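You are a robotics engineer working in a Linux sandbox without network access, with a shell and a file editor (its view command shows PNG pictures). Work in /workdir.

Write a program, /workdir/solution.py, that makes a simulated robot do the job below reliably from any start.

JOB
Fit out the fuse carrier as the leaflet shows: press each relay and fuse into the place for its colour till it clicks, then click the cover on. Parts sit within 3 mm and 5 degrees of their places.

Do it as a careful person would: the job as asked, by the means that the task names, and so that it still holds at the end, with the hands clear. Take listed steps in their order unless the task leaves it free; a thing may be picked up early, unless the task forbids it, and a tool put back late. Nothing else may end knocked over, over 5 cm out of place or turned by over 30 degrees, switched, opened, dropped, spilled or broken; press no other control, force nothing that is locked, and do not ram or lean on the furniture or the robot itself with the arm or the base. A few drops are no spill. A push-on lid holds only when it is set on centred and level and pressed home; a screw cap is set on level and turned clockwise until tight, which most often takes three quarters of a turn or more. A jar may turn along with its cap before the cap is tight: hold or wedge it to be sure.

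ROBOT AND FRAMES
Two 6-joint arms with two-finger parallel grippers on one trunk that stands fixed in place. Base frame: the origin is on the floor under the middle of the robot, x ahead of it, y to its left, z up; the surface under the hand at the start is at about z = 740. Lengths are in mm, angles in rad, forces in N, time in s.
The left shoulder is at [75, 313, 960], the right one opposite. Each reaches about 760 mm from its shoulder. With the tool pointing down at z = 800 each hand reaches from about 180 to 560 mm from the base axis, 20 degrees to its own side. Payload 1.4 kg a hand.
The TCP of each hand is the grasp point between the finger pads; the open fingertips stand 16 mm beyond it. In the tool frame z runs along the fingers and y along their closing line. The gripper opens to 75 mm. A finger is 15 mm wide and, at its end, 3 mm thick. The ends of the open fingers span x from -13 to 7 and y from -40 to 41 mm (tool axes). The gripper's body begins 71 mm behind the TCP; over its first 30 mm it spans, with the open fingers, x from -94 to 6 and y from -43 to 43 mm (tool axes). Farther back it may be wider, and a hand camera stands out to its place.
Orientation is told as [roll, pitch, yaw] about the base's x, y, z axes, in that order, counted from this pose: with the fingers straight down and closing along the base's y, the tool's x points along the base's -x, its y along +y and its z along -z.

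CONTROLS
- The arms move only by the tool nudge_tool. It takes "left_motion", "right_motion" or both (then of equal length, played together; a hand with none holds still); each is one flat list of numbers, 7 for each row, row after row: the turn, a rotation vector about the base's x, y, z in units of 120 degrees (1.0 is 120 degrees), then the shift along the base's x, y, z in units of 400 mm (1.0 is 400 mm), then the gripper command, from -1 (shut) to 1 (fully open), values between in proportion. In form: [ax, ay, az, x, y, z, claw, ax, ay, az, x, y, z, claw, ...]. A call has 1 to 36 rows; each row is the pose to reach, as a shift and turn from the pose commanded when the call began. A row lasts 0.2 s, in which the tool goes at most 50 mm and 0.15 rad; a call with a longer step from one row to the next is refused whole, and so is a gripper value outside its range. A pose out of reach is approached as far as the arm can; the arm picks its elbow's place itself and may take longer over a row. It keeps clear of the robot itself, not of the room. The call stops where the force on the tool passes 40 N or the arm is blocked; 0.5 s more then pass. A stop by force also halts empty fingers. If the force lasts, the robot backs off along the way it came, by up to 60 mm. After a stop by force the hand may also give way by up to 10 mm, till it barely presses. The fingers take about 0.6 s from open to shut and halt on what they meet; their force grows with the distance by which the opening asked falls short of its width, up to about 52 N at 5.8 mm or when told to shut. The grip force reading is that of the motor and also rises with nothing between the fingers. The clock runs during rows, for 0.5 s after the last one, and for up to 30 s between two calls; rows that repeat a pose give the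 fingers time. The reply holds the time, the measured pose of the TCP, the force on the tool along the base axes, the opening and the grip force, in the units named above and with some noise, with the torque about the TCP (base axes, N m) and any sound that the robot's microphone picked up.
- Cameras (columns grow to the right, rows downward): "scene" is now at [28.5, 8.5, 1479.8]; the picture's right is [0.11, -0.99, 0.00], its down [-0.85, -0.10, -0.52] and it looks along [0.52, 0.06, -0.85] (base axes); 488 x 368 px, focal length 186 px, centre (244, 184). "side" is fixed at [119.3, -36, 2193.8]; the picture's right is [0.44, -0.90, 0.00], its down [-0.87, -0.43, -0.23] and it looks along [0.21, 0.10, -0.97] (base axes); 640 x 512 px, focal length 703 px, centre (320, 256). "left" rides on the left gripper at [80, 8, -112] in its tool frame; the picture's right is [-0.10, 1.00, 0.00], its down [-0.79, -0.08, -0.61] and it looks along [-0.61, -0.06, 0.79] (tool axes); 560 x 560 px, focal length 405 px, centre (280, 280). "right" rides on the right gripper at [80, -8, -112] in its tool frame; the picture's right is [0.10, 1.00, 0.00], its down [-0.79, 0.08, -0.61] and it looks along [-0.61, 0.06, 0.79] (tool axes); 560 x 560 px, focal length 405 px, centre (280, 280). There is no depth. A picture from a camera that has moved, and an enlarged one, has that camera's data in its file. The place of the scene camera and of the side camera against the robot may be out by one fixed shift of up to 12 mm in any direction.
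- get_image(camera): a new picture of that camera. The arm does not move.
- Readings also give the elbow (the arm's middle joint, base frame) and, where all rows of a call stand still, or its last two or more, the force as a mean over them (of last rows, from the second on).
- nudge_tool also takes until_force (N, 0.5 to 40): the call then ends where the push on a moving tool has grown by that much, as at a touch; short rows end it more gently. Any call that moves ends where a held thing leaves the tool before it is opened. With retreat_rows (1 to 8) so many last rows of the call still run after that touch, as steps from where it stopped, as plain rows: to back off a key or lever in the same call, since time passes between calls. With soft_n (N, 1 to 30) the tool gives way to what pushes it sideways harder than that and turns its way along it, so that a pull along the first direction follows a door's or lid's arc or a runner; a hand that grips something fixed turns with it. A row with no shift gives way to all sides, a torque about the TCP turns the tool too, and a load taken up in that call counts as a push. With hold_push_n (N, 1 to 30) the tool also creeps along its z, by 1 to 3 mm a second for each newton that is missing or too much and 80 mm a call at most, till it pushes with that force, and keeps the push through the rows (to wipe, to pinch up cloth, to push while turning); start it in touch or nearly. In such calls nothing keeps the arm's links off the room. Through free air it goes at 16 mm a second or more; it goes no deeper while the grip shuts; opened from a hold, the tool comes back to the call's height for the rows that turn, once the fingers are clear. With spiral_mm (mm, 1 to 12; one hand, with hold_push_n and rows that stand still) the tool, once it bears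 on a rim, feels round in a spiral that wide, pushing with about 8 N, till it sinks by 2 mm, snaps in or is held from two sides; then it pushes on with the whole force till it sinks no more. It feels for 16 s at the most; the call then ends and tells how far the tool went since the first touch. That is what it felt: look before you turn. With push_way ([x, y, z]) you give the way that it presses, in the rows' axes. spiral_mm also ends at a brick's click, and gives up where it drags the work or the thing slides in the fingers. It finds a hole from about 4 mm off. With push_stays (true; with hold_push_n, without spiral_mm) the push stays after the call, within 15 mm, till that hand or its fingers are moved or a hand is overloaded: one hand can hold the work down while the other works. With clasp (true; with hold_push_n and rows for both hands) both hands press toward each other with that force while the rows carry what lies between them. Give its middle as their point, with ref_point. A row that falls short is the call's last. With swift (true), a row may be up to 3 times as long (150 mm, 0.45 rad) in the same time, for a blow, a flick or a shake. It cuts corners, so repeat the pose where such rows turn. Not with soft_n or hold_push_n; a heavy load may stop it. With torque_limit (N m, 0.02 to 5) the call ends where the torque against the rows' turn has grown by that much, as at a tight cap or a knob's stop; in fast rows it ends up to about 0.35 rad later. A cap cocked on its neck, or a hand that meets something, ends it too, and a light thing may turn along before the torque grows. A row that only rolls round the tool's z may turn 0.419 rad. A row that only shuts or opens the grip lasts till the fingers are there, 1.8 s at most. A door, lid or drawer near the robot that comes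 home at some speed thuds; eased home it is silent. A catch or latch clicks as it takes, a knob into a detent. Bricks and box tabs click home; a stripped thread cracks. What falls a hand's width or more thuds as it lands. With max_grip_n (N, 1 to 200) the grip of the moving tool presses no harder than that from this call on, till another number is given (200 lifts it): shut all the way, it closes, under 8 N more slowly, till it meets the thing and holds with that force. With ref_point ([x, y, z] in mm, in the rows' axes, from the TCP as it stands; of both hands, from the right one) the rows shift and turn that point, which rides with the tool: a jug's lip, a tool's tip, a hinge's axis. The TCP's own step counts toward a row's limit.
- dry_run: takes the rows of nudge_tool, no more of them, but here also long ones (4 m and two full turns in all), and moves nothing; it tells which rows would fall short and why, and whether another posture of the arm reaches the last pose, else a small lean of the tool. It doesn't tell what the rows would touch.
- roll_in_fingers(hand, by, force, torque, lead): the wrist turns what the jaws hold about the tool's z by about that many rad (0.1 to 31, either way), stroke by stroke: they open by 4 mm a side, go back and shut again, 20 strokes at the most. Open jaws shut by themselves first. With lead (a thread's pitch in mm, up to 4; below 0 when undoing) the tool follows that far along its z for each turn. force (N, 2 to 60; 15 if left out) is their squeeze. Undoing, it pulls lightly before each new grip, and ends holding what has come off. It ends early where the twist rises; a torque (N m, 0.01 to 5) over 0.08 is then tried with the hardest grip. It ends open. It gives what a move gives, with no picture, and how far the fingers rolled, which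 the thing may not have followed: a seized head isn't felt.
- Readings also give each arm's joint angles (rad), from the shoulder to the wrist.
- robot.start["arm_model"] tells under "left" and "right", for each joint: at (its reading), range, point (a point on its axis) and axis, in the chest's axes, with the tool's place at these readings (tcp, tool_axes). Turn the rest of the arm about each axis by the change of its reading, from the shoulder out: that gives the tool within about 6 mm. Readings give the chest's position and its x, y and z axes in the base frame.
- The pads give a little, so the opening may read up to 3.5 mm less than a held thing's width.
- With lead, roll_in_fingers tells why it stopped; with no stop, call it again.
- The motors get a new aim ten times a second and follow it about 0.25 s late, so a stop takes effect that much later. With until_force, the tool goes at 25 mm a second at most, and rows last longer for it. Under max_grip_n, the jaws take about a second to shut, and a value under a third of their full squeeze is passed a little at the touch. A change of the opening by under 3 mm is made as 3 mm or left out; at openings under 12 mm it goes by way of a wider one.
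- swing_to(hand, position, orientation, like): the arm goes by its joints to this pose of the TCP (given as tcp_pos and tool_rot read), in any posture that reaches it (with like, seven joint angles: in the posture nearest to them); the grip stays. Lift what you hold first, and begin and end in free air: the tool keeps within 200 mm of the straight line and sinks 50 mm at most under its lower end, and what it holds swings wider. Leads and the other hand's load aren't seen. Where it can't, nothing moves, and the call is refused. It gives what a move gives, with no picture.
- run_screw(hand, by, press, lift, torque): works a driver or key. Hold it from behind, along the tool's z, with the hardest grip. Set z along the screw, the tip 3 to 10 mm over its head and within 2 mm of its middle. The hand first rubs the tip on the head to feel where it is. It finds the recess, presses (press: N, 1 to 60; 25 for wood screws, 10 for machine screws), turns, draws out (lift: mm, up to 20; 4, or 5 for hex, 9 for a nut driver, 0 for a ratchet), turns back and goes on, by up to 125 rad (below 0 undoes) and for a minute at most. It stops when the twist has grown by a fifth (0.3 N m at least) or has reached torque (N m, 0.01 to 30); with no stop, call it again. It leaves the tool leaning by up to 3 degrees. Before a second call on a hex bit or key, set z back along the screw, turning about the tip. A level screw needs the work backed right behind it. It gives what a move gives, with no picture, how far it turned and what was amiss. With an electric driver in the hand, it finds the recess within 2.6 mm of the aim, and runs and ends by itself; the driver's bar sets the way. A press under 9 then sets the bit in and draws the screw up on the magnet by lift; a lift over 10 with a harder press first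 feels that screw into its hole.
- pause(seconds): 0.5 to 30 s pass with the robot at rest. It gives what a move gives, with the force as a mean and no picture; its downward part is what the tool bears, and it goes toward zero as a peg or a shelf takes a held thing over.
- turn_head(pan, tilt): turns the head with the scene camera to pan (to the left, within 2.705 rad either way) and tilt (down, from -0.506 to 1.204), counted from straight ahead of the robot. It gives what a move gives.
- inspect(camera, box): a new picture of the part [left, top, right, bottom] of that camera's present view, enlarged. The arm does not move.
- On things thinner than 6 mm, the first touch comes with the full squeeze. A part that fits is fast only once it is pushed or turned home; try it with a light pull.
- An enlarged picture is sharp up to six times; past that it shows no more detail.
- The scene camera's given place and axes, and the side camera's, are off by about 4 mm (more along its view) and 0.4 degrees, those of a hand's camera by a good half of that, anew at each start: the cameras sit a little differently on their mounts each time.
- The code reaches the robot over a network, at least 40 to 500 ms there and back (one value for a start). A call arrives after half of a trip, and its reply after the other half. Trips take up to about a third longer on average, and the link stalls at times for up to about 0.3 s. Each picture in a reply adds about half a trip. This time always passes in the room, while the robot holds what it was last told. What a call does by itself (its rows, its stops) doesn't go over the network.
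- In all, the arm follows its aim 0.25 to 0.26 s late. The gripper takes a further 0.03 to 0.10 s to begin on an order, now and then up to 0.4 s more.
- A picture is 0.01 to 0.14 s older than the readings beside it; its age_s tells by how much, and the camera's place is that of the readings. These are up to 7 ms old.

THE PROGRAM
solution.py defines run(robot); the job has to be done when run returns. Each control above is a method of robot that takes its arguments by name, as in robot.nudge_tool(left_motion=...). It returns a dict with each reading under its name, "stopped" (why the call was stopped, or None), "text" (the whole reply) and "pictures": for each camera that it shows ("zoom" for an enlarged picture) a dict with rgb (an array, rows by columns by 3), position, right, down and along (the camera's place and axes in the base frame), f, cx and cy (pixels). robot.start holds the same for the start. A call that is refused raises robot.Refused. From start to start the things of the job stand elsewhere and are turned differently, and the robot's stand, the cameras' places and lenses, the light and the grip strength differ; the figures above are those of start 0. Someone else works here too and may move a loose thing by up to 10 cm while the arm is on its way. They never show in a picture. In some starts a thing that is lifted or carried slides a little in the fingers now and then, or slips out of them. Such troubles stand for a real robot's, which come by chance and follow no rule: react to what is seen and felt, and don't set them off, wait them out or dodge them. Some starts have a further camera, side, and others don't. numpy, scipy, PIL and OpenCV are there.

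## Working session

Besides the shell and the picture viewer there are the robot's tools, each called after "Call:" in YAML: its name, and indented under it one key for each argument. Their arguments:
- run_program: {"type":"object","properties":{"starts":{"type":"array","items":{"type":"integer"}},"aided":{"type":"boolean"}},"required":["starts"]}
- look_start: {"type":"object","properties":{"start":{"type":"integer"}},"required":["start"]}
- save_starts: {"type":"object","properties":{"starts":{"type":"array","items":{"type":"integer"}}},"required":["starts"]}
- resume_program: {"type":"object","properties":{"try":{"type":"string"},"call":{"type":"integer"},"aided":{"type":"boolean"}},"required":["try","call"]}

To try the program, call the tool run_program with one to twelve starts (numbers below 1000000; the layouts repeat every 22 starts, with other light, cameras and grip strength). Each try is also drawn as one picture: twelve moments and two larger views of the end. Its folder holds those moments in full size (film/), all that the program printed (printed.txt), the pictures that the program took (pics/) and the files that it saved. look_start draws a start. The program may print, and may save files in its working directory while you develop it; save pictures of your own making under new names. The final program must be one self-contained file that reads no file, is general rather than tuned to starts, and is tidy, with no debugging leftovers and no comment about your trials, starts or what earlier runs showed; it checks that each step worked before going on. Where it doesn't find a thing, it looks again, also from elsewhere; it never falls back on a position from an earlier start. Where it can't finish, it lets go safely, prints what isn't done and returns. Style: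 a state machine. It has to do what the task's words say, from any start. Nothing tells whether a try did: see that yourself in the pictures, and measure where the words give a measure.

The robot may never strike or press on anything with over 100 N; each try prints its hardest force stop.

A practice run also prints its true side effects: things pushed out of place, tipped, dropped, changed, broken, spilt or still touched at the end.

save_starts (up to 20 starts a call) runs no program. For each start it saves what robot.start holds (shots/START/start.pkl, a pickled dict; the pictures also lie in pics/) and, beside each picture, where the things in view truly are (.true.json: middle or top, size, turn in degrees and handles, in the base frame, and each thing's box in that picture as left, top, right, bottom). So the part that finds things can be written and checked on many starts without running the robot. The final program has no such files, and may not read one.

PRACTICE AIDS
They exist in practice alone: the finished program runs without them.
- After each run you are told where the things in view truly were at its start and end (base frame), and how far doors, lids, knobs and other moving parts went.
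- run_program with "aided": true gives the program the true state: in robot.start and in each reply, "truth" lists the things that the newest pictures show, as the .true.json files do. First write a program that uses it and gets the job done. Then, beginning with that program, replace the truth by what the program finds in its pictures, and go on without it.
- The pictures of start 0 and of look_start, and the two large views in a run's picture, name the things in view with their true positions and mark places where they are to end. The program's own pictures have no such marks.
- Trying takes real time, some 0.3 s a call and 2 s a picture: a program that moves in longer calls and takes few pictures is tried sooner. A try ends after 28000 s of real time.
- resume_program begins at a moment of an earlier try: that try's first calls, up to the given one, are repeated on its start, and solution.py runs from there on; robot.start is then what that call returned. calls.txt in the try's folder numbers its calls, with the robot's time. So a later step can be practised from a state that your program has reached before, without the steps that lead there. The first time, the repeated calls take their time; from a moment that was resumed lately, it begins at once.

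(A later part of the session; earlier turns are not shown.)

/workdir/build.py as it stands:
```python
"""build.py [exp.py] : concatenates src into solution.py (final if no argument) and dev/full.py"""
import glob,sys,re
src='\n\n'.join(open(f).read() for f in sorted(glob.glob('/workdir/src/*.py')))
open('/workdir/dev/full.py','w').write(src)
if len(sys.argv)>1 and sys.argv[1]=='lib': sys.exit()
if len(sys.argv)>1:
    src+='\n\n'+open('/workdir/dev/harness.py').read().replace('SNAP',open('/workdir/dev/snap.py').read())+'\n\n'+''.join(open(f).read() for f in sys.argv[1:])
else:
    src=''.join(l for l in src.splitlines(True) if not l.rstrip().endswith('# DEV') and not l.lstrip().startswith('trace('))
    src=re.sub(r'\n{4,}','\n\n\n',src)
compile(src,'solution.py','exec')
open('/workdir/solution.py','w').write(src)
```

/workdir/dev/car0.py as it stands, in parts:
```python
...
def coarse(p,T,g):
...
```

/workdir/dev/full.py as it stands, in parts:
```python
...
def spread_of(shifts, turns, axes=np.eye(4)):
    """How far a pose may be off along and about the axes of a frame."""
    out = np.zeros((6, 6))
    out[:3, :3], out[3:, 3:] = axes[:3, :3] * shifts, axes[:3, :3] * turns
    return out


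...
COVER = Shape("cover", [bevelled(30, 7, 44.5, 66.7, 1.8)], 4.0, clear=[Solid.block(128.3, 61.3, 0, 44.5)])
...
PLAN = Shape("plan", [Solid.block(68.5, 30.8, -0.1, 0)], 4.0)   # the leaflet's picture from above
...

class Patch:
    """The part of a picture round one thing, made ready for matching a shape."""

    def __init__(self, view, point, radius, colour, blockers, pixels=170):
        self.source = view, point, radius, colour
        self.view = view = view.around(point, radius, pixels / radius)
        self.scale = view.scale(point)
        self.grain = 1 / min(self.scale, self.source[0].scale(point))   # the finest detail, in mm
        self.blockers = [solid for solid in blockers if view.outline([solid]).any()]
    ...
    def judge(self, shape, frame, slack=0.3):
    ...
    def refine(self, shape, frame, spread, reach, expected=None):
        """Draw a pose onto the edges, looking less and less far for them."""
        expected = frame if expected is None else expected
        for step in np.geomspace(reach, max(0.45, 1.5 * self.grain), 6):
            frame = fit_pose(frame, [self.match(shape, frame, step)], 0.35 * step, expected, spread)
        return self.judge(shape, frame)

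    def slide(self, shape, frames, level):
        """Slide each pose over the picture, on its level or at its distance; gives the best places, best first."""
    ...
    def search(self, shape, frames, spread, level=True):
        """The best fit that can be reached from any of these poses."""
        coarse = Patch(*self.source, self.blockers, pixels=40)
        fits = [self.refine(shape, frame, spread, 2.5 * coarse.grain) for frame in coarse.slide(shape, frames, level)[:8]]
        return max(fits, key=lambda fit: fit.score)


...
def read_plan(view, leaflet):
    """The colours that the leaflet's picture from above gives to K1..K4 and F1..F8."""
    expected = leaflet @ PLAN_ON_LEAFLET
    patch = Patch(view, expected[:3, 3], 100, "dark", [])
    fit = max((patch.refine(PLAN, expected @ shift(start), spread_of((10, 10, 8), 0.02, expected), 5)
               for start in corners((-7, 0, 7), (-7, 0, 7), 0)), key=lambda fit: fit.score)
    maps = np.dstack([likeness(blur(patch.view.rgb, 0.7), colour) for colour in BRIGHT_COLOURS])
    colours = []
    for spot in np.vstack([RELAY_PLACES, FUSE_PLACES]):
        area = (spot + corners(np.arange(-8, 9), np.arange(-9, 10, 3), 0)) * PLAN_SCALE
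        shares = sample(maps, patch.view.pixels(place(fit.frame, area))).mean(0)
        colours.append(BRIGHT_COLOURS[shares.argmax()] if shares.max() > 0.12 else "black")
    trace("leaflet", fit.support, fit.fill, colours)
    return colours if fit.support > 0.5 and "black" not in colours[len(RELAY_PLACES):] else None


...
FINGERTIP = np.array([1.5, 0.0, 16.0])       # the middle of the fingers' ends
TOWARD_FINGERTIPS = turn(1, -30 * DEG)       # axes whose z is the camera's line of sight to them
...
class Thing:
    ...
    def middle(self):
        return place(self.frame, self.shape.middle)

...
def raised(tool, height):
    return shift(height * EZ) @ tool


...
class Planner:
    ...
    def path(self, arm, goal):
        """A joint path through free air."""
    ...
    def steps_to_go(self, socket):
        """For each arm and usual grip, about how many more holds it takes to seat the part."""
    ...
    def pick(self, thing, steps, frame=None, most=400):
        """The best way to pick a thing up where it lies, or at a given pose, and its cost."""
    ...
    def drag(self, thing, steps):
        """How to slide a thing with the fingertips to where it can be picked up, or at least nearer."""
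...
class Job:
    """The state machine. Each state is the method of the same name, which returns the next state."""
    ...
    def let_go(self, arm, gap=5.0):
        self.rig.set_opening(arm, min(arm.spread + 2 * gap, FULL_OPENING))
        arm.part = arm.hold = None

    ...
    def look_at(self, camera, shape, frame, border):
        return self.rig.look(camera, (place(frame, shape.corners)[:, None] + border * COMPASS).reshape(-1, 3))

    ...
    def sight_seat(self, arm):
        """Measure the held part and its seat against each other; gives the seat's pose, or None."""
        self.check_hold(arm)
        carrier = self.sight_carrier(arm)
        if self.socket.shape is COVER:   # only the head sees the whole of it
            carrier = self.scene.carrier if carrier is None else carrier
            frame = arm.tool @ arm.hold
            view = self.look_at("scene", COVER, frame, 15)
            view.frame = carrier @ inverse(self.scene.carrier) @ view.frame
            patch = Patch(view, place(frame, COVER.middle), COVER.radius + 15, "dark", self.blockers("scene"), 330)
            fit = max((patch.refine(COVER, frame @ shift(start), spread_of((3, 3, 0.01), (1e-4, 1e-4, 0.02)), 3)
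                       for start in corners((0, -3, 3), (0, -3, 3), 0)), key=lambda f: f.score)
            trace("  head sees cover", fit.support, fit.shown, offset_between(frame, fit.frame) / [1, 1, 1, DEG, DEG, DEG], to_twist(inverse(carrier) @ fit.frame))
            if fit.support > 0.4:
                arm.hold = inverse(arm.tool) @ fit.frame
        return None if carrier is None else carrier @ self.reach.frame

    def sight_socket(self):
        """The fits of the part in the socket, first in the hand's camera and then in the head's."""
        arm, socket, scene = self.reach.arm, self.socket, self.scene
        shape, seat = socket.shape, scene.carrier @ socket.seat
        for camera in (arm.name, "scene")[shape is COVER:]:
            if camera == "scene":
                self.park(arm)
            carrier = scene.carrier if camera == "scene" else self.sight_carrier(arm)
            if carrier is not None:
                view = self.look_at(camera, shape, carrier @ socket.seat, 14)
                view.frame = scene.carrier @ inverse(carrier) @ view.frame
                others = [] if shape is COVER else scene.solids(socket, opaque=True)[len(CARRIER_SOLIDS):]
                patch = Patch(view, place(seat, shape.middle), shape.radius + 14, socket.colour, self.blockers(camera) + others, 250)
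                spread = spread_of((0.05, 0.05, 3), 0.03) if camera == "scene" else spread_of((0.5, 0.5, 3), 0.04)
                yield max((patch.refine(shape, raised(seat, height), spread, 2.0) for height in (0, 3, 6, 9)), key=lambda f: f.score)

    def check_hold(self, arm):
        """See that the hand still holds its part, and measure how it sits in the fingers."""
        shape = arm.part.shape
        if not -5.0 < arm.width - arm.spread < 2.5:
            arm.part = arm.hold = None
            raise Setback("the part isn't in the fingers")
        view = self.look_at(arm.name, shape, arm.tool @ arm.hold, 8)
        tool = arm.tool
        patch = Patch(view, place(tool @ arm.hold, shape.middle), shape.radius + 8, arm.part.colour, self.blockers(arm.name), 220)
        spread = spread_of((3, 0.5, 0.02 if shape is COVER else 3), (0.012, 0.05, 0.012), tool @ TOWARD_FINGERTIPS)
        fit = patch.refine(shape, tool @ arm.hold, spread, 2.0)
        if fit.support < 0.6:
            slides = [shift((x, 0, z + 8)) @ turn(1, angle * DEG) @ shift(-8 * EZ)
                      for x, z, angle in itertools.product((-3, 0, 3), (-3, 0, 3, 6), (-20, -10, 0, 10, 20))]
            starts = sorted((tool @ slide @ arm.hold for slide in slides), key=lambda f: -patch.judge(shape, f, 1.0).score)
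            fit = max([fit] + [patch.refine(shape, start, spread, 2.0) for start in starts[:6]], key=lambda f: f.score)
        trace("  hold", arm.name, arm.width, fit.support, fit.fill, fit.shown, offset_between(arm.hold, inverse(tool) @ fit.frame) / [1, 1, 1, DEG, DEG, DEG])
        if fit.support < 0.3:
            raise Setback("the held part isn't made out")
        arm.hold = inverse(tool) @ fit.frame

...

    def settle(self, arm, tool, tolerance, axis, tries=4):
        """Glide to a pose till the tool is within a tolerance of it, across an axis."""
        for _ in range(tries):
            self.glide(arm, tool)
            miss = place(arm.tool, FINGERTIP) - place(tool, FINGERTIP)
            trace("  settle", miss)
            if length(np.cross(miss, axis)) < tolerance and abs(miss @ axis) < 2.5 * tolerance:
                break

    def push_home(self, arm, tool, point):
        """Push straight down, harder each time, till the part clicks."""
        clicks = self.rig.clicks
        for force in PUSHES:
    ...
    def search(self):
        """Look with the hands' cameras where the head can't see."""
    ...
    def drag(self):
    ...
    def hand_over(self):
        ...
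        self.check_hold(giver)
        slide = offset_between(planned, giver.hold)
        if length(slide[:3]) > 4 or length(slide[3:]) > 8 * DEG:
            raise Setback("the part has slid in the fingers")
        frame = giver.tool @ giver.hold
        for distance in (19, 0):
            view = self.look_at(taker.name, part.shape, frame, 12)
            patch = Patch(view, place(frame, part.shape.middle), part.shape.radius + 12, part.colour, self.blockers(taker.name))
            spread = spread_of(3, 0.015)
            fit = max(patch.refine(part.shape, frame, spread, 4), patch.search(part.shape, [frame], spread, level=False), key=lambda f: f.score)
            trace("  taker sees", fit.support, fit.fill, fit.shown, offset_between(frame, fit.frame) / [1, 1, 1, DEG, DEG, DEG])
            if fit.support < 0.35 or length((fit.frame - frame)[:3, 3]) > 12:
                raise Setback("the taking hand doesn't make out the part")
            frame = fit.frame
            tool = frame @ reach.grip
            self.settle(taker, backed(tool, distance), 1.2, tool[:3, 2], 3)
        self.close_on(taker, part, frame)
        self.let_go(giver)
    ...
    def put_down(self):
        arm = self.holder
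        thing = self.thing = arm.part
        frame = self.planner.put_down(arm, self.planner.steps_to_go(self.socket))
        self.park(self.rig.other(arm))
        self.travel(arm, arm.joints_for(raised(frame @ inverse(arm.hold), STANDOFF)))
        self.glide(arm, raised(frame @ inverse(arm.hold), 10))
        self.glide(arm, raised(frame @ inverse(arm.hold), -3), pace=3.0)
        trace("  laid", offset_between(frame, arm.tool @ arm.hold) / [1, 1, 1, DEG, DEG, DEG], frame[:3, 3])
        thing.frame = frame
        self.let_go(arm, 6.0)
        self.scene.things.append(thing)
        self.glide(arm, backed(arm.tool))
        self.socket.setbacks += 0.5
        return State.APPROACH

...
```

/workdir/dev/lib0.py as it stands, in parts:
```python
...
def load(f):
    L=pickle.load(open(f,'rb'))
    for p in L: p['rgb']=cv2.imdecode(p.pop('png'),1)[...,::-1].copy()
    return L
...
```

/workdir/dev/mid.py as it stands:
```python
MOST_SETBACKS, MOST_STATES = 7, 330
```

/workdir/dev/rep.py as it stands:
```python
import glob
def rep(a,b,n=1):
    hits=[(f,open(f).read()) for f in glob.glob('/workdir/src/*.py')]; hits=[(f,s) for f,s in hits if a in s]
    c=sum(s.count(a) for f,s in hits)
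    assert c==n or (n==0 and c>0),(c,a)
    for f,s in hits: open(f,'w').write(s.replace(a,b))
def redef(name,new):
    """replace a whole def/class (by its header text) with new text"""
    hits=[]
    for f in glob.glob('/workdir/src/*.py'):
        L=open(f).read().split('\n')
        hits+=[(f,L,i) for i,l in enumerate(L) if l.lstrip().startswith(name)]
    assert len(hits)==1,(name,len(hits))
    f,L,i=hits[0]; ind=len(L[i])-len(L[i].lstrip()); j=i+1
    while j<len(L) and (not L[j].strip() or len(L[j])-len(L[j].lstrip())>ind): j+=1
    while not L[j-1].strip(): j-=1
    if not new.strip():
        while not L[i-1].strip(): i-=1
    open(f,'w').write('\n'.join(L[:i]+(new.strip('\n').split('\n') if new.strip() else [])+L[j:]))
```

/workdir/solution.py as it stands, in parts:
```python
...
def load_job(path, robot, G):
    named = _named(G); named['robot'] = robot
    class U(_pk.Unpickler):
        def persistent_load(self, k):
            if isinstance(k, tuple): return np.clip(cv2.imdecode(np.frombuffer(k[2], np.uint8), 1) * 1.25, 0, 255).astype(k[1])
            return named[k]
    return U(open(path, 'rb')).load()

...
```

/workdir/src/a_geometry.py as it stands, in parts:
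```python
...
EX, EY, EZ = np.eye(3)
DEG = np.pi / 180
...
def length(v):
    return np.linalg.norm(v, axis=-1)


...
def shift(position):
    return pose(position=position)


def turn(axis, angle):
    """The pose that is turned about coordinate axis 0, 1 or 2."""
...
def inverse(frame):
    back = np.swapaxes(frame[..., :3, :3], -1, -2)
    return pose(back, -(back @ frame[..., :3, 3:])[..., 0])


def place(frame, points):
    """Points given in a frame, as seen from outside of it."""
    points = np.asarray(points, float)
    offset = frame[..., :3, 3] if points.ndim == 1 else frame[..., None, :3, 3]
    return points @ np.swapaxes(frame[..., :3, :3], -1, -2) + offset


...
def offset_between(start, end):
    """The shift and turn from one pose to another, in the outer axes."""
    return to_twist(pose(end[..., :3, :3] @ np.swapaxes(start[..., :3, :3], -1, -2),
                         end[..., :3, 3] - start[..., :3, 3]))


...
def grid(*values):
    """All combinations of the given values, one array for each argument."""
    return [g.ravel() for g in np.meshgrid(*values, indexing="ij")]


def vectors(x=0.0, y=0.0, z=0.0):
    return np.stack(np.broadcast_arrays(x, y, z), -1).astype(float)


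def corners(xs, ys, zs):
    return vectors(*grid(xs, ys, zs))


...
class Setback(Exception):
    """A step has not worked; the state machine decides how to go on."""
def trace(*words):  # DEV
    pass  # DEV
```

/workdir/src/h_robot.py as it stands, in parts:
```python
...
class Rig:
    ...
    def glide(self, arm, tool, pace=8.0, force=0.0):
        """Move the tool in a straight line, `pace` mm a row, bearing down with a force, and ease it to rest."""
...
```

```bash
cd /workdir && cat > /tmp/e5.py <<'EOF'
import sys; sys.path.insert(0,'/workdir/dev')
from rep import *
redef('def check_hold(self, arm):','''
    def check_grip(self, arm):
        if not -5.0 < arm.width - arm.spread < 2.5:
            arm.part = arm.hold = None
            raise Setback(f"the fingers are {arm.width:.0f} mm apart, so they don't hold the part")

    def check_hold(self, arm):
        """See that the hand still holds its part, and measure how it sits in the fingers."""
        self.check_grip(arm)
        shape = arm.part.shape
        view = self.look_at(arm.name, shape, arm.tool @ arm.hold, 8)
        tool, blockers = arm.tool, self.blockers(arm.name)
        patch = Patch(view, place(tool @ arm.hold, shape.middle), shape.radius + 8, arm.part.colour, blockers, 220)

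        def best_fit(angles, depth, tilt):
            x, z, angle = grid((-3, 0, 3), (-3, 0, 3, 6), np.radians(angles))
            starts = tool @ shift(vectors(x, 0, z + 8)) @ turn(1, angle) @ shift(-8 * EZ) @ arm.hold
            starts = sorted(starts, key=lambda start: -patch.judge(shape, start, 1.0).score)[:2 + len(angles)]
            spread = spread_of((3, 0.5, 0.02 if shape is COVER else depth), (0.008, tilt, 0.008), tool @ TOWARD_FINGERTIPS)
            return best_of(patch.refine(shape, start, spread, 2.0) for start in [tool @ arm.hold] + starts)

        fit = best_fit([0], 0.5, 0.001)
        if fit.support < 0.7:   # a turn between the pads is hard to see, so it takes clear evidence
            turned = best_fit([-20, -10, 0, 10, 20], 3, 0.05)
            fit = turned if turned.support > 0.45 and turned.score > fit.score + 0.15 * abs(fit.score) + 3 else fit
        trace("  hold", arm.name, arm.width, fit.support, fit.fill, fit.shown, offset_between(arm.hold, inverse(tool) @ fit.frame) / [1, 1, 1, DEG, DEG, DEG])
        if fit.support < 0.3:
            raise Setback("the held part isn't made out")
        arm.hold = inverse(tool) @ fit.frame
''')
rep('''        if not -5.0 < arm.width - arm.spread < 2.5:
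            arm.part = arm.hold = None
            raise Setback(f"the fingers shut to {arm.width:.0f} mm")
''','''        self.check_grip(arm)
''')
rep('''class Patch:''','''def best_of(fits):
    return max(fits, key=lambda fit: fit.score)


class Patch:''')
rep('''        fits = [self.refine(shape, frame, spread, 2.5 * coarse.grain) for frame in coarse.slide(shape, frames, level)[:8]]
        return max(fits, key=lambda fit: fit.score)''','''        return best_of(self.refine(shape, frame, spread, 2.5 * coarse.grain) for frame in coarse.slide(shape, frames, level)[:8])''')
rep('''    fit = max((patch.refine(PLAN, expected @ shift(start), spread_of((10, 10, 8), 0.02, expected), 5)
               for start in corners((-7, 0, 7), (-7, 0, 7), 0)), key=lambda fit: fit.score)''','''    fit = best_of(patch.refine(PLAN, expected @ shift(start), spread_of((10, 10, 8), 0.02, expected), 5)
                  for start in corners((-7, 0, 7), (-7, 0, 7), 0))''')
rep('''            fit = max((patch.refine(COVER, frame @ shift(start), spread_of((3, 3, 0.01), (1e-4, 1e-4, 0.02)), 3)
                       for start in corners((0, -3, 3), (0, -3, 3), 0)), key=lambda f: f.score)''','''            fit = best_of(patch.refine(COVER, frame @ shift(start), spread_of((3, 3, 0.01), (1e-4, 1e-4, 0.02)), 3)
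                          for start in corners((0, -3, 3), (0, -3, 3), 0))''')
rep('''yield max((patch.refine(shape, raised(seat, height), spread, 2.0) for height in (0, 3, 6, 9)), key=lambda f: f.score)''',
'''yield best_of(patch.refine(shape, raised(seat, height), spread, 2.0) for height in (0, 3, 6, 9))''')
rep('''            spread = spread_of(3, 0.015)
            fit = max(patch.refine(part.shape, frame, spread, 4), patch.search(part.shape, [frame], spread, level=False), key=lambda f: f.score)''',
'''            spread = spread_of(3, (0.003, 0.003, 0.015), view.frame)
            fit = best_of([patch.refine(part.shape, frame, spread, 4), patch.search(part.shape, [frame], spread, level=False)])''')
rep('''        thing.frame = frame
        self.let_go(arm, 6.0)''','''        thing.frame, thing.setbacks = frame, 0
        self.let_go(arm, 6.0)''')
redef('def settle(self, arm, tool','''
    def settle(self, arm, tool, tolerance, axis, tries=4):
        """Glide to a pose till the tool is within a tolerance of it, across an axis."""
        lead = np.zeros(3)
        for attempt in range(tries):
            self.glide(arm, shift(lead) @ tool)
            miss = place(arm.tool, FINGERTIP) - place(tool, FINGERTIP)
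            trace("  settle", miss)
            if length(np.cross(miss, axis)) < tolerance and abs(miss @ axis) < 2.5 * tolerance:
                break
            lead -= 0.5 * np.clip(miss, -3, 3) * (attempt > 0)
''')
EOF
python /tmp/e5.py && python build.py lib && cd dev && cat > t3.py <<'EOF'
from off import *
class Lag: pass
Lag.__module__=Job.__module__; full.Lag=Lag
for run in ('024_start6','024_start9'):
    for f in sorted(glob.glob(f'/workdir/runs/{run}/states/*DRAG*'))[:5]:
        j=load_job(f,None,vars(full))
        for a in j.rig.arms: a.troubles=[]
        t=time.time(); steps=j.planner.steps_to_go(j.socket); p=j.planner.pick(j.thing,steps); r=j.planner.drag(j.thing,steps)
        print(run,f[-13:],j.thing.shape.name,j.thing.middle.round(),p[1],r and (r.arm.name,r.force,(j.thing.frame@r.grip)[2,:3],(r.frame-j.thing.frame)[:2,3].round()),round(time.time()-t,1))
EOF
python t3.py
```

```text
024_start6 0545_DRAG.pkl fuse [716.  87. 744.] inf ('left', 3.0, array([-0.69,  0.28, -0.67]), array([-45.,  26.])) 1.1
024_start6 0565_DRAG.pkl fuse [691.  87. 754.] inf ('left', 3.0, array([-0.79,  0.  , -0.62]), array([-26.,  45.])) 0.7
024_start6 0585_DRAG.pkl fuse [691.  91. 744.] inf ('left', 3.0, array([-0.5 ,  0.48, -0.72]), array([-13.,  50.])) 0.9
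024_start6 0605_DRAG.pkl fuse [691.  90. 744.] inf ('left', 3.0, array([-0.5 ,  0.48, -0.72]), array([-13.,  50.])) 0.9
024_start6 0625_DRAG.pkl fuse [691.  90. 744.] inf ('left', 3.0, array([-0.5 ,  0.48, -0.72]), array([-13.,  50.])) 0.9
024_start9 0579_DRAG.pkl fuse [625. 275. 745.] inf ('left', 3.0, array([-0.17,  0.37, -0.91]), array([ 0., 52.])) 0.1
```

```bash
cd /workdir && python build.py dev/mid.py && python -c "import solution"
```

```text
(no output)
```

Call:
run_program:
  starts: [5,9,6,10]
  aided: true

```text
start 5: the program ran to its end; ended at 2075 s after 1242 calls; force stops 3, the hardest at 48 N; side effects: none; picture: runs/025_start5/film.png
truly, at the start (base frame, mm): blade fuse middle [507.0, 133.0, 744.0], turned -13.0 degrees; blade fuse middle [571.0, 396.0, 744.0], turned 55.0 degrees; blade fuse middle [374.0, 69.0, 744.0], turned 119.0 degrees; blade fuse middle [706.0, 290.0, 744.0], turned 153.0 degrees; blade fuse middle [632.0, 198.0, 744.0], turned -133.0 degrees; blade fuse middle [638.0, -63.0, 744.0], turned 174.0 degrees; blade fuse middle [398.0, -58.0, 744.0], turned 49.0 degrees; blade fuse middle [588.0, -31.0, 744.0], turned -73.0 degrees; relay middle [287.0, -47.0, 752.0], turned 131.0 degrees; relay middle [313.0, -373.0, 752.0], turned -1.0 degrees; relay middle [618.0, -121.0, 752.0], turned 39.0 degrees; relay middle [321.0, -294.0, 752.0], turned 136.0 degrees; fuse cover middle [580.0, -384.0, 773.0], turned 78.0 degrees; relay rack middle [401.0, -334.0, 750.0], turned -96.0 degrees; fuse rack middle [500.0, 228.0, 750.0], turned -96.0 degrees
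truly, at the end (base frame, mm): blade fuse middle [464.0, -82.0, 785.0], turned 84.0 degrees; blade fuse middle [477.0, 29.0, 788.0], turned -96.0 degrees; blade fuse middle [473.0, 2.0, 785.0], turned -96.0 degrees; blade fuse middle [460.0, -110.0, 785.0], turned -96.0 degrees; blade fuse middle [467.0, -54.0, 785.0], turned -96.0 degrees; blade fuse middle [480.0, 57.0, 787.0], turned 84.0 degrees; blade fuse middle [470.0, -26.0, 785.0], turned -96.0 degrees; blade fuse middle [457.0, -138.0, 785.0], turned -96.0 degrees; relay middle [531.0, 37.0, 789.0], turned 84.0 degrees; relay middle [524.0, -18.0, 789.0], turned 84.0 degrees; relay middle [518.0, -74.0, 789.0], turned 83.0 degrees; relay middle [512.0, -130.0, 789.0], turned -97.0 degrees; fuse cover middle [494.0, -43.0, 806.0], turned 83.0 degrees; relay rack middle [401.0, -334.0, 750.0], turned -96.0 degrees
Done: all relays and fuses and the cover are home.

start 9: the program ran to its end; ended at 1425 s after 985 calls; force stops 0; side effects: none; picture: runs/025_start9/film.png
truly, at the start (base frame, mm): blade fuse middle [567.0, 358.0, 744.0], turned 116.0 degrees; blade fuse middle [633.0, 272.0, 744.0], turned 71.0 degrees; blade fuse middle [366.0, 115.0, 744.0], turned -52.0 degrees; blade fuse middle [594.0, 210.0, 744.0], turned 108.0 degrees; blade fuse middle [652.0, 130.0, 744.0], turned -119.0 degrees; blade fuse middle [293.0, 202.0, 744.0], turned 124.0 degrees; blade fuse middle [358.0, 198.0, 744.0], turned -75.0 degrees; blade fuse middle [644.0, 1.0, 744.0], turned -55.0 degrees; relay middle [261.0, -245.0, 752.0], turned -163.0 degrees; relay middle [336.0, -75.0, 752.0], turned 156.0 degrees; relay middle [277.0, -359.0, 752.0], turned -123.0 degrees; relay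 middle [327.0, -8.0, 752.0], turned 92.0 degrees; fuse cover middle [623.0, -414.0, 773.0], turned 159.0 degrees; fuse rack middle [505.0, 219.0, 750.0], turned -96.0 degrees; relay rack middle [408.0, -344.0, 750.0], turned -96.0 degrees
truly, at the end (base frame, mm): blade fuse middle [470.0, -91.0, 785.0], turned 84.0 degrees; blade fuse middle [482.0, 20.0, 785.0], turned 84.0 degrees; blade fuse middle [479.0, -8.0, 785.0], turned 84.0 degrees; blade fuse middle [467.0, -119.0, 785.0], turned -96.0 degrees; blade fuse middle [473.0, -63.0, 785.0], turned 84.0 degrees; blade fuse middle [485.0, 48.0, 785.0], turned 84.0 degrees; blade fuse middle [476.0, -35.0, 785.0], turned 84.0 degrees; blade fuse middle [464.0, -147.0, 785.0], turned 84.0 degrees; relay middle [524.0, -83.0, 789.0], turned -96.0 degrees; relay middle [530.0, -27.0, 789.0], turned 84.0 degrees; relay middle [536.0, 28.0, 789.0], turned 84.0 degrees; relay middle [518.0, -139.0, 789.0], turned 84.0 degrees; fuse cover middle [500.0, -52.0, 806.0], turned -96.0 degrees; relay rack middle [408.0, -344.0, 750.0], turned -96.0 degrees
Done: all relays and fuses and the cover are home.

start 6: the program ran to its end; ended at 2274 s after 1443 calls; force stops 0; side effects: none; picture: runs/025_start6/film.png
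truly, at the start (base frame, mm): blade fuse middle [434.0, 239.0, 744.0], turned -59.0 degrees; blade fuse middle [706.0, -13.0, 744.0], turned 169.0 degrees; blade fuse middle [489.0, 59.0, 744.0], turned 163.0 degrees; blade fuse middle [404.0, 72.0, 744.0], turned 62.0 degrees; blade fuse middle [654.0, -158.0, 744.0], turned -88.0 degrees; blade fuse middle [523.0, 107.0, 746.0], turned 123.0 degrees; blade fuse middle [367.0, -16.0, 744.0], turned -44.0 degrees; blade fuse middle [721.0, 88.0, 744.0], turned 82.0 degrees; relay middle [328.0, -381.0, 752.0], turned 93.0 degrees; relay middle [376.0, -116.0, 752.0], turned -33.0 degrees; relay middle [337.0, -166.0, 752.0], turned 87.0 degrees; relay middle [612.0, -221.0, 754.0], turned 78.0 degrees; fuse cover middle [602.0, -482.0, 773.0], turned -119.0 degrees; fuse rack middle [584.0, 191.0, 750.0], turned -101.0 degrees; relay rack middle [438.0, -360.0, 750.0], turned -101.0 degrees
truly, at the end (base frame, mm): blade fuse middle [549.0, 23.0, 785.0], turned 79.0 degrees; blade fuse middle [706.0, -13.0, 744.0], turned 169.0 degrees; blade fuse middle [538.0, -32.0, 785.0], turned 79.0 degrees; blade fuse middle [533.0, -59.0, 785.0], turned 79.0 degrees; blade fuse middle [527.0, -87.0, 785.0], turned 79.0 degrees; blade fuse middle [522.0, -114.0, 785.0], turned 79.0 degrees; blade fuse middle [516.0, -142.0, 785.0], turned 79.0 degrees; blade fuse middle [544.0, -4.0, 785.0], turned -101.0 degrees; relay middle [598.0, -1.0, 789.0], turned -102.0 degrees; relay middle [587.0, -56.0, 789.0], turned 78.0 degrees; relay middle [576.0, -111.0, 789.0], turned 79.0 degrees; relay middle [566.0, -166.0, 791.0], turned 80.0 degrees; fuse cover middle [602.0, -482.0, 773.0], turned -119.0 degrees; relay rack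 middle [438.0, -360.0, 750.0], turned -101.0 degrees
Not done: F8, cover

start 10: the program ran to its end; ended at 1399 s after 932 calls; force stops 0; side effects: none; picture: runs/025_start10/film.png
truly, at the start (base frame, mm): blade fuse middle [389.0, 332.0, 744.0], turned -157.0 degrees; blade fuse middle [382.0, 94.0, 744.0], turned -68.0 degrees; blade fuse middle [556.0, 465.0, 744.0], turned -96.0 degrees; blade fuse middle [305.0, 311.0, 744.0], turned -91.0 degrees; blade fuse middle [438.0, -9.0, 744.0], turned 107.0 degrees; blade fuse middle [453.0, 114.0, 744.0], turned 139.0 degrees; blade fuse middle [466.0, 204.0, 744.0], turned -170.0 degrees; blade fuse middle [570.0, 224.0, 750.0], turned 88.0 degrees; relay middle [484.0, 58.0, 754.0], turned -94.0 degrees; relay middle [358.0, -90.0, 752.0], turned -169.0 degrees; relay middle [366.0, -223.0, 752.0], turned 149.0 degrees; relay middle [475.0, -406.0, 752.0], turned 148.0 degrees; fuse cover middle [764.0, -322.0, 773.0], turned 20.0 degrees; relay rack middle [501.0, -232.0, 750.0], turned -91.0 degrees; fuse rack middle [551.0, 337.0, 750.0], turned -91.0 degrees
truly, at the end (base frame, mm): blade fuse middle [546.0, 165.0, 785.0], turned -92.0 degrees; blade fuse middle [545.0, 137.0, 785.0], turned -92.0 degrees; blade fuse middle [544.0, 109.0, 785.0], turned 89.0 degrees; blade fuse middle [541.0, -3.0, 785.0], turned 89.0 degrees; blade fuse middle [543.0, 53.0, 785.0], turned -91.0 degrees; blade fuse middle [542.0, 25.0, 785.0], turned 89.0 degrees; blade fuse middle [544.0, 81.0, 785.0], turned -91.0 degrees; blade fuse middle [541.0, -31.0, 785.0], turned 89.0 degrees; relay middle [598.0, 149.0, 789.0], turned -92.0 degrees; relay middle [597.0, 93.0, 789.0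], turned -91.0 degrees; relay middle [595.0, 38.0, 789.0], turned -91.0 degrees; relay middle [594.0, -18.0, 789.0], turned 89.0 degrees; fuse cover middle [569.0, 66.0, 806.0], turned 89.0 degrees
Done: all relays and fuses and the cover are home.
```

```bash
cd /workdir; dev/sm 025; cat dev/lg
```

```text
025_start10  K1@97:agHPags.pc K2@163:agHPags.pc K3@230:ag<stopped in row>[c236 stopped in row 9 (right hand): the held thing left]agHPags.pc K4@328:agHPagPags.pc F1@411:agPagHs.pc F2@481:agHs.pc F3@535:agPagHs.pc F4@603:agPagHs.pc F5@674:agHs..pc F6@734:agHs.pc F7@787:agHs.pc F8@840:agHs.pc cover@893:agPags.pc$ 1056s
025_start5  K1@91:agHs.pc K2@140:agHs.pc K3@187:aDagPagHs.pc K4@276:agPagHs.pc F1@338:aDagHs.pc F2@410:agHs.pc F3@463:agHs.pc F4@513:agPagHs.pc F5@578:agH[c588 no clear path]H<the arm can't >s.pc F6@633:aDaDagHs.pc F7@734:agPagHs.pc F8@799:?agH<stopped in row>[c817 stopped in row 11 (left hand): the force on the to]H<stopped in row>[c820 stopped in row 9 (left hand): the held thing left ]?a[c848 the thing isn't where it was]?a[c873 =]?a[c894 the thing is hidden from here]aDaDagHs.pc cover@1006:ags......[c1067 the part doesn't go in]s......[c1118 =]s......[c1169 =]Pags...p!!<stopped in row>!cR<stopped in row>!cRc$ 1559s
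025_start6  K1@93:agPagHPagPagPagPagPagPagPagPagPags.pc K2@273:agHs.pc K3@325:agPagPagHs..pc K4@413:a[c415 the thing isn't where it was]?agPagHs.pc F1@496:agHs..pc F2@551:aDaDaDaDaDaDag[c686 the fingers are 0 mm apart, so they don't hold the] F3@702:agHs.pc F4@750:agHs.pc F2@798:ag[c806 =]a[c824 the thing is out of reach]ag[c848 the fingers are 24 mm apart, so they don't hold th]agPagHs....pc F5@948:ag[c961 the fingers are 0 mm apart, so they don't hold the]ags<stopped in row>[c987 stopped in row 4 (right hand): the held thing left]aDaDagHPagHs.pc F6@1131:aDag[c1163 the fingers are 0 mm apart, so they don't hold the]ag[c1191 =]aDagPagHs.pc F7@1300:agHs.pc F8@1352:a[c1352 the thing is out of reach]a[c1365 =]a[c1378 =]a[c1391 =]a[c1404 =]a[c1417 =]a[c1430 =]a[c1443 =]$ 1846s
025_start9  K1@91:agHs.pc K2@139:agHs.pc K3@185:agPagHs.pc K4@247:agHs.pc F1@297:agHs.pc F2@346:aDagPagHs..pc F3@440:agHs....pc F4@511:a[c513 the thing isn't where it was]agHs......pc F5@611:aDaDagPagHs.pc F6@722:agHs.pc F7@773:ag[c785 the fingers are 0 mm apart, so they don't hold the]agHs.pc F8@854:aDagP<the arm can't >[c888 the arm can't go there]agHs.pc cover@955:ags..pc$ 1112s
#!/bin/bash
# lg RUN [from-call] [to-call]
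awk -v a=${2:-0} -v b=${3:-999999} '{c=substr($1,2)+0} c>=a && c<=b' /workdir/runs/$1/log.txt | grep -v -E "  found|  no |  path|  carrier|  examined|stops so far" | cut -c1-220
```

```bash
cd /workdir/dev && cat > tr.py <<'EOF'
"""tr.py RUN x y [r]: history of the truth near a spot"""
import sys,glob,pickle,numpy as np
run=sys.argv[1]; p=np.array([float(sys.argv[2]),float(sys.argv[3])]); r=float(sys.argv[4]) if len(sys.argv)>4 else 12; last=None
for f in sorted(glob.glob(f'/workdir/runs/{run}/views/*.pkl')):
    d=pickle.load(open(f,'rb')); T=[(t['name'][-5:],t['centre'],t['yaw'],t.get('tilt')) for t in d['truth'] or [] if np.hypot(*(np.array(t['centre'][:2])-p))<r and t['name'] in ('blade fuse','relay','fuse cover')]
    if T and T!=last: print(f"c{d['call']} v{int(f[-8:-4])}",*[f"{n} {' '.join(str(int(x)) for x in c)} y{y:.0f} t{t}" for n,c,y,t in T]); last=T
EOF
python tr.py 025_start5 477 29 | tail -12; echo; python tr.py 025_start5 480 57 | tail; echo;  python tr.py 025_start6 566 -166 | tail -8; ./lg 025_start6 485 496
```

```text
c440 v111  fuse 475 29 806 y-96 t0
c448 v113  fuse 476 29 785 y-96 t0
c816 v194  fuse 476 29 785 y-97 t1
c819 v195  fuse 475 30 787 y-97 t5
c824 v196  fuse 477 29 788 y-96 t2
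c1177 v291  fuse 477 29 788 y-96 t1

c387 v99  fuse 479 57 808 y84 t0
c395 v101  fuse 480 57 785 y84 t0
c816 v194  fuse 480 57 785 y83 t1
c819 v195  fuse 481 56 787 y84 t6
c824 v196  fuse 481 57 787 y84 t5
c1177 v291  fuse 480 57 787 y84 t3

c471 v111 relay 564 -165 810 y79 t0
c481 v113 relay 565 -166 789 y78 t1
c986 v212 relay 565 -166 791 y78 t0
c993 v213 relay 566 -166 791 y80 t2
c496 v116 640s STATE APPROACH F1 t=827
c496 v116 641s   reach left green [426.35 245.66 744.28] 41.00 [90.]
```

```bash
cd /workdir/dev && ./lg 025_start5 1006 1070 | cut -c1-170; ./lg 025_start5 1190 1300 | cut -c1-170
```

```text
c1006 v232 1273s STATE APPROACH cover t=1696
c1006 v232 1273s   reach right dark [ 579.83 -384.74 795.41] 72.00 [-24.]
c1008 v233 1276s   seen 0.83 0.97 0.49 [ 1.65 -2.79 -0.95 -0.14 0.12 0.64] -1.42
c1008 v233 1276s STATE GRASP cover t=1704
c1009 v233 1277s   settle [ 2.74 -2.38 1.7 ]
c1010 v233 1277s   settle [ 3.39 -2.04 2.53]
c1011 v233 1278s   settle [ 1.78 -1.63 -0.39]
c1012 v233 1279s   settle [ 0.98 -1.01 -1.01]
c1013 v233 1279s   at grasp [ 2.92 -2.19 1.17 -0.06 -0.43 0.68] [-1.8 0.3 -0.3]
c1015 v233 1282s STATE DECIDE cover t=1718
c1016 v234 1282s   hold right 59.50 0.81 0.98 0.40 [-1.1 0.23 -0.64 0.14 -0.08 0.17]
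c1016 v234 1282s   held [0] [-24.36] [0.69] [-0.26 -5.17 50.29] 0.98
c1016 v234 1282s STATE SET_IN cover t=1718
c1019 v235 1287s   hold right 59.50 0.76 0.97 0.40 [ 0.08 0.2 0.05 0.03 -0.06 -0.13]
c1021 v237 1288s   head sees cover 0.75 0.59 [-2.86 -0.4 0.03 0. -0. -0.87] [ 4.44 -6.6 6.34 0.02 -0.02 -3.14]
c1022 v237 1290s   settle [ 0.33 -3.61 -6.9 ]
c1023 v237 1291s   settle [-1.22 -4.39 -6.62]
c1024 v237 1292s   settle [-1.97 -4.79 -5.62]
c1025 v237 1293s   landed 1.90 [-0.13 -1.72 6.1 ] [ 0.4 -0.8 -0.2]
c1026 v237 1296s   borne 2.09 [ 0.44 -2.04 5.91] [0.8 0.7 3. ]
c1027 v237 1299s   borne 2.32 [ 1.02 -1.77 5.68] [-3.1 -0.8 -0.2]
c1029 v238 1301s   hold right 59.50 0.80 0.97 0.41 [-2.17 0.42 0.48 -0.18 -0.04 -0.5 ]
c1031 v240 1302s   head sees cover 0.70 0.60 [-3.02 0.31 0. -0. -0. -0.45] [ 6.86 -1.5 8.42 0.02 -0.02 -3.14]
c1032 v240 1303s   settle [ 0.27 -4.65 -4.38]
c1033 v240 1305s   settle [-2.55 -6.37 -5.94]
c1034 v240 1306s   settle [-0.88 -4.83 -6.94]
c1035 v240 1307s   landed 1.39 [ 1.73 -2.38 6.61] [-0.4 -0.3 0.4]
c1037 v241 1309s   hold right 59.50 0.82 0.97 0.40 [-2.37 -0.24 0.36 -0.06 -0.03 -0.2 ]
c1039 v243 1311s   head sees cover 0.73 0.59 [-2.05 0.09 0.04 -0. -0. -0.24] [ 6.93 -1.06 8.65 0.02 -0.02 -3.13]
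c1040 v243 1312s   settle [ 0.31 -4. -5.67]
c1041 v243 1313s   settle [-0.75 -4.61 -5.24]
c1042 v243 1314s   settle [-1.9 -4.78 -5.13]
c1043 v243 1316s   landed 0.80 [-0.28 -2.74 7.2 ] [-1.2 -2.1 3.8]
c1045 v244 1317s   hold right 59.50 0.76 0.95 0.40 [-1.06 -0.16 -0.61 0.1 0.01 -0.07]
c1047 v246 1319s   head sees cover 0.70 0.60 [-1.15 0.31 -0. -0. -0. -0.2 ] [ 5.84 -1.51 7.12 0.02 -0.03 -3.13]
c1048 v246 1320s   settle [-0.22 -5.49 -7.58]
c1049 v246 1321s   settle [-1.22 -6.03 -7.29]
c1050 v246 1322s   settle [ 0.36 -5.17 -1.77]
c1051 v246 1325s   landed 0.78 [-0.23 -4.14 7.22] [-0.2 -0.2 3. ]
c1053 v247 1327s   hold right 59.50 0.74 0.98 0.40 [-2.62 0.12 3.22 0.19 -0.02 -0.33]
c1055 v249 1328s   head sees cover 0.73 0.60 [-2.57 0.18 0.03 0. 0. -0.42] [ 6.65 -1.87 4.76 0.02 -0.02 -3.13]
c1056 v249 1329s   settle [-3.89 -5.1 -7.08]
c1057 v249 1330s   settle [-2.9 -4.52 -4.48]
c1058 v249 1332s   settle [-1.53 -3.38 -6.4 ]
c1059 v249 1333s   landed 1.96 [-1.65 -4.09 6.04] [1.5 1.5 2.3]
c1061 v250 1335s   hold right 59.50 0.79 0.97 0.40 [-1.41 -0.64 -0.81 0.16 -0.02 0.13]
c1063 v252 1337s   head sees cover 0.70 0.60 [-1.47 0.61 0.04 0. -0. 0.25] [ 5.01 -1.31 7.8 0.03 -0.02 -3.12]
c1064 v252 1338s   settle [-1.89 -4.94 -7.57]
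c1065 v252 1339s   settle [-2.46 -5.54 -5.98]
c1066 v252 1340s   settle [-1.14 -4.37 -6. ]
c1067 v252 1342s   landed 2.17 [-1.09 -3.36 5.83] [-1.4 -0.9 0.3]
c1067 v252 1342s SETBACK the part doesn't go in
c1067 v252 1342s STATE RECOVER cover t=1792
c1068 v252 1344s STATE DECIDE cover t=1794
c1069 v253 1344s   hold right 59.50 0.74 0.96 0.40 [-0.54 -0.41 -0.31 0.24 -0.02 0.32]
c1069 v253 1344s   held [0] [-24.21] [0.5] [ 0.07 -8.28 48.32] 3.12
c1069 v253 1344s STATE SET_IN cover t=1794
c1190 v293 1482s   hold right 60.20 0.49 0.92 0.39 [ 2.55 -0.03 -0.26 0.31 -0.01 -0.09]
c1192 v295 1484s   head sees cover 0.58 0.60 [-1.02 -0.78 -0. -0. 0. 1.68] [ 1.62 -2.67 10.8 0.01 0.01 -3.1 ]
c1193 v295 1485s   settle [-0.43 -2.04 -2.1 ]
c1194 v295 1487s   settle [-0.04 -1.81 -1.89]
c1195 v295 1488s   settle [ 0.54 -1.28 -1.69]
c1196 v295 1490s   landed 2.03 [1.9 1.36 5.97] [2. 0.2 1.8]
c1197 v295 1493s   borne 2.90 [2.85 0.4 5.1 ] [1.4 1.3 3.4]
c1199 v296 1496s   hold right 59.80 0.45 0.97 0.38 [ 0.28 -0.39 6.17 0.15 0.02 -0.15]
c1201 v298 1498s   head sees cover 0.59 0.62 [-2.07 0.77 0.01 0. -0. -0.9 ] [ 2.17 0.98 1.63 -0. 0.01 3.14]
c1202 v298 1499s   settle [-0.04 -3.41 -6.17]
c1203 v298 1501s   settle [-1.28 -3.61 -3.07]
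c1204 v298 1502s   settle [ 0.25 -2.94 -5.1 ]
c1205 v298 1503s   landed 5.65 [ 2.53 -0.56 2.35] [ 3.4 2.1 -2.2]
c1207 v299 1506s   hold right 59.70 0.51 0.95 0.39 [-2.99 -0.14 0. 0.31 0.01 -0.32]
c1209 v301 1508s   head sees cover 0.59 0.63 [-1.77 1.55 0.01 -0. 0. -1.31] [ 2.41 -2.14 6.66 -0.01 0.02 3.13]
c1210 v301 1509s   settle [-1.88 -2.84 -5.85]
c1211 v301 1510s   settle [-1.44 -2.83 -6.14]
c1212 v301 1512s   settle [-0.14 -1.51 -3.85]
c1213 v301 1513s   landed 5.13 [0.78 0.04 2.87] [ 1.9 0.7 -2. ]
c1214 v301 1516s   borne 6.23 [ 1.56 -0.65 1.77] [-0.3 0. -0.3]
c1214 v301 1516s STATE PRESS cover t=2004
c1215 v301 1520s   push 22.00 0 [ 1.72 -1.27 0.52 0.12 -0.75 0.29] [-3. -0.9 -1.5]
c1216 v301 1525s   push 32.00 0 [ 2.18 -1.25 -0.18 0.06 -0.68 0.18] [-3. -1.6 -0.6]
c1217 v301 1528s   stopped right stopped in row 17 (right hand): the force on the tool passed its limit at 41 N (the readings are from after the stop); the commanded pose
c1217 v301 1528s   push 42.00 0 [ 1.55 -1.38 -1.32 -0.16 -0.78 0.2 ] [-1.5 1.9 2.7]
c1218 v302 1529s   hold right 59.70 0.51 0.98 0.37 [ 3.12 -0.35 -2.93 0.15 -0.01 -0.5 ]
c1220 v304 1531s   head sees cover 0.53 0.65 [-0.7 -0.56 0. 0. -0. -1.21] [-0.11 1.37 -5.88 -0.01 -0.03 3.14]
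c1222 v304 1533s STATE CHECK cover t=2023
c1225 v305 1536s   sits cover False 0.80 0.98 1.00 [ 0.01 0.03 5.41 -1.55 1.33 0.43]
c1225 v305 1536s STATE PRESS_AGAIN cover t=2029
c1227 v305 1539s   settle [-0.26 0.14 -0.54]
c1229 v305 1542s   stopped right stopped in row 12 (right hand): the force on the tool passed its limit at 44 N (the readings are from after the stop); the commanded pose
c1229 v305 1542s   push 22.00 0 [-2.73 0.06 -5.5 -0.11 0.98 0.03] [-1. -1. 2.1]
c1231 v305 1544s STATE CHECK cover t=2046
c1234 v306 1547s   sits cover False 0.78 0.97 1.00 [-0.02 -0. -1.57 0.14 0.47 0.01]
c1234 v306 1547s STATE PRESS_AGAIN cover t=2051
c1236 v306 1550s   settle [-0.62 -0.35 -0.47]
c1238 v306 1555s   TEXT heard: snap
c1238 v306 1555s   push 22.00 1 [ 0.14 0.17 1.9 0.03 -0.08 -0.1 ] [ 2. -0.4 3.8]
c1240 v306 1557s STATE CHECK cover t=2070
c1242 v307 1559s   sits cover True 0.80 0.98 1.00 [-0.02 -0.02 -1.07 0.02 -0.3 -0.05]
c1242 v307 1559s STATE CHOOSE cover t=2074
c1242 v307 1559s STATE FINISH cover t=2074
```

```bash
cd /workdir/dev && awk '{c=substr($1,2)+0} c>=811 && c<=824' ../runs/025_start5/log.txt | grep -v "  no \|found" | cut -c1-200; echo; awk '{c=substr($1,2)+0} c>=975 && c<=990' ../runs/025_start6/log.txt | cut -c1-200; python tr.py 025_start5 494 -43 14 | grep cover | sed 's/ fuse.*cover/ cover/' | head -24
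```

```text
c811 v193 1030s   examined 39.71 0.73 0.96 0.65
c811 v193 1030s   seen 0.73 0.96 0.65 [ 0.2 2.74 0.22 -1.56 0.35 -1.26] 40.22
c811 v193 1030s STATE GRASP F8 t=1362
c812 v193 1031s   settle [-0.57 -0.57 0.74]
c813 v193 1032s   at grasp [-0.65 1.46 -1.13 0.33 0.29 0.21] [0.6 0.2 0.2]
c815 v193 1035s STATE DECIDE F8 t=1370
c816 v194 1035s   hold left 27.90 0.73 0.88 0.90 [ 0.96 -0.04 0.64 -0.15 0. 0.12]
c816 v194 1035s   held [1] [-165.3] [0.41] [ 1.76 -0.01 14.67] inf
c816 v194 1036s   handover 1.74 [0.4 0.41 0.43]
c816 v194 1036s STATE HAND_OVER F8 t=1370
c816 v194 1036s   path left 2 -3.93
c817 v194 1039s   stopped left stopped in row 11 (left hand): the force on the tool passed its limit at 48 N (the readings are from after the stop); the commanded pose is now the measured one
c817 v194 1039s SETBACK stopped in row 11 (left hand): the force on the tool passed its limit at 48 N (the readings are from after the stop); the commanded pose is now the measured one
c817 v194 1039s STATE RECOVER F8 t=1374
c818 v194 1041s STATE DECIDE F8 t=1377
c819 v195 1042s   hold left 29.60 0.34 0.80 0.81 [-3.05 0.35 -2.95 0.05 0. -0.05]
c819 v195 1042s   held [1] [-165.3] [0.57] [-1.93 0.34 16.76] inf
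c819 v195 1043s   handover 2.31 [0.37 0.4 0.4 ]
c819 v195 1043s STATE HAND_OVER F8 t=1377
c819 v195 1043s   path left 2 -4.00
c820 v195 1046s   stopped left stopped in row 9 (left hand): the held thing left the tool; the commanded pose is now the measured one
c820 v195 1046s SETBACK stopped in row 9 (left hand): the held thing left the tool; the commanded pose is now the measured one
c820 v195 1046s STATE RECOVER F8 t=1380
c821 v195 1046s STATE CHOOSE F8 t=1382
c821 v195 1046s   path left 1 -11.50

c977 v210 1224s   no fuse orange [ 433.1 -324.73 772.21] 9.62 0.48 0.76 1.00
c977 v210 1225s   found fuse blue [ 650.65 -161.54 744.28] 66.72 0.78 0.84 1.00
c977 v210 1225s STATE APPROACH F5 t=1577
c977 v210 1225s   reach right blue [ 542.46 -162.35 802.78] 41.00 [-22.5]
c977 v210 1225s   path right 1 -4.00
c979 v211 1230s   examined 95.66 0.59 0.98 0.95
c979 v211 1230s   seen 0.59 0.98 0.95 [ 3.72 -0.98 -0.34 -0.48 2.73 -1.41] 39.27
c979 v211 1230s STATE GRASP F5 t=1587
c980 v211 1232s   settle [-1.35 -0.87 0.29]
c981 v211 1233s   settle [-1.66 -0.14 -0.42]
c982 v211 1233s   settle [-0.66 -0.37 0.58]
c983 v211 1234s   at grasp [ 0.27 0.54 1.2 -0.01 -0.15 0.15] [-1.3 -0.3 -0.6]
c985 v211 1236s STATE DECIDE F5 t=1599
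c986 v212 1237s   hold right 28.60 0.55 0.96 0.83 [ 2.62 0.34 -3.34 -0.13 -0. 0.08]
c986 v212 1237s   held [1] [-22.65] [0.46] [-3.84 0.32 9.79] 0.96
c986 v212 1237s STATE SET_IN F5 t=1599
c986 v212 1237s   path right 1 -4.00
c987 v212 1238s   stopped right stopped in row 4 (right hand): the held thing left the tool; the commanded pose is now the measured one
c987 v212 1238s SETBACK stopped in row 4 (right hand): the held thing left the tool; the commanded pose is now the measured one
c987 v212 1238s STATE RECOVER F5 t=1601
c990 v212 1240s STATE CHOOSE F5 t=1605
c990 v212 1240s   path right 1 -11.50
c1019 v235 cover 488 -46 821 y84 t1
c1029 v238 cover 494 -50 822 y84 t1
c1037 v241 cover 495 -50 822 y84 t1
c1045 v244 cover 495 -49 820 y84 t1
c1053 v247 cover 493 -50 820 y84 t1
c1061 v250 cover 495 -48 821 y85 t0
c1069 v253 cover 488 -51 833 y85 t1
c1072 v254 cover 494 -48 822 y85 t0
c1080 v257 cover 495 -49 820 y85 t0
c1088 v260 cover 492 -51 821 y84 t0
c1096 v263 cover 493 -49 820 y85 t0
c1104 v266 cover 495 -48 817 y85 t1
c1112 v269 cover 495 -49 819 y85 t1
c1120 v272 cover 490 -51 836 y85 t1
c1123 v273 cover 492 -50 822 y84 t0
c1131 v276 cover 495 -48 820 y85 t0
c1139 v279 cover 491 -50 820 y84 t0
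c1147 v282 cover 494 -49 819 y85 t1
c1155 v285 cover 492 -50 820 y85 t0
c1163 v288 cover 493 -50 819 y84 t1
c1190 v293 cover 495 -46 822 y84 t4
c1199 v296 cover 497 -45 819 y83 t5
c1207 v299 cover 494 -46 823 y84 t4
c1218 v302 cover 500 -44 809 y85 t4
```

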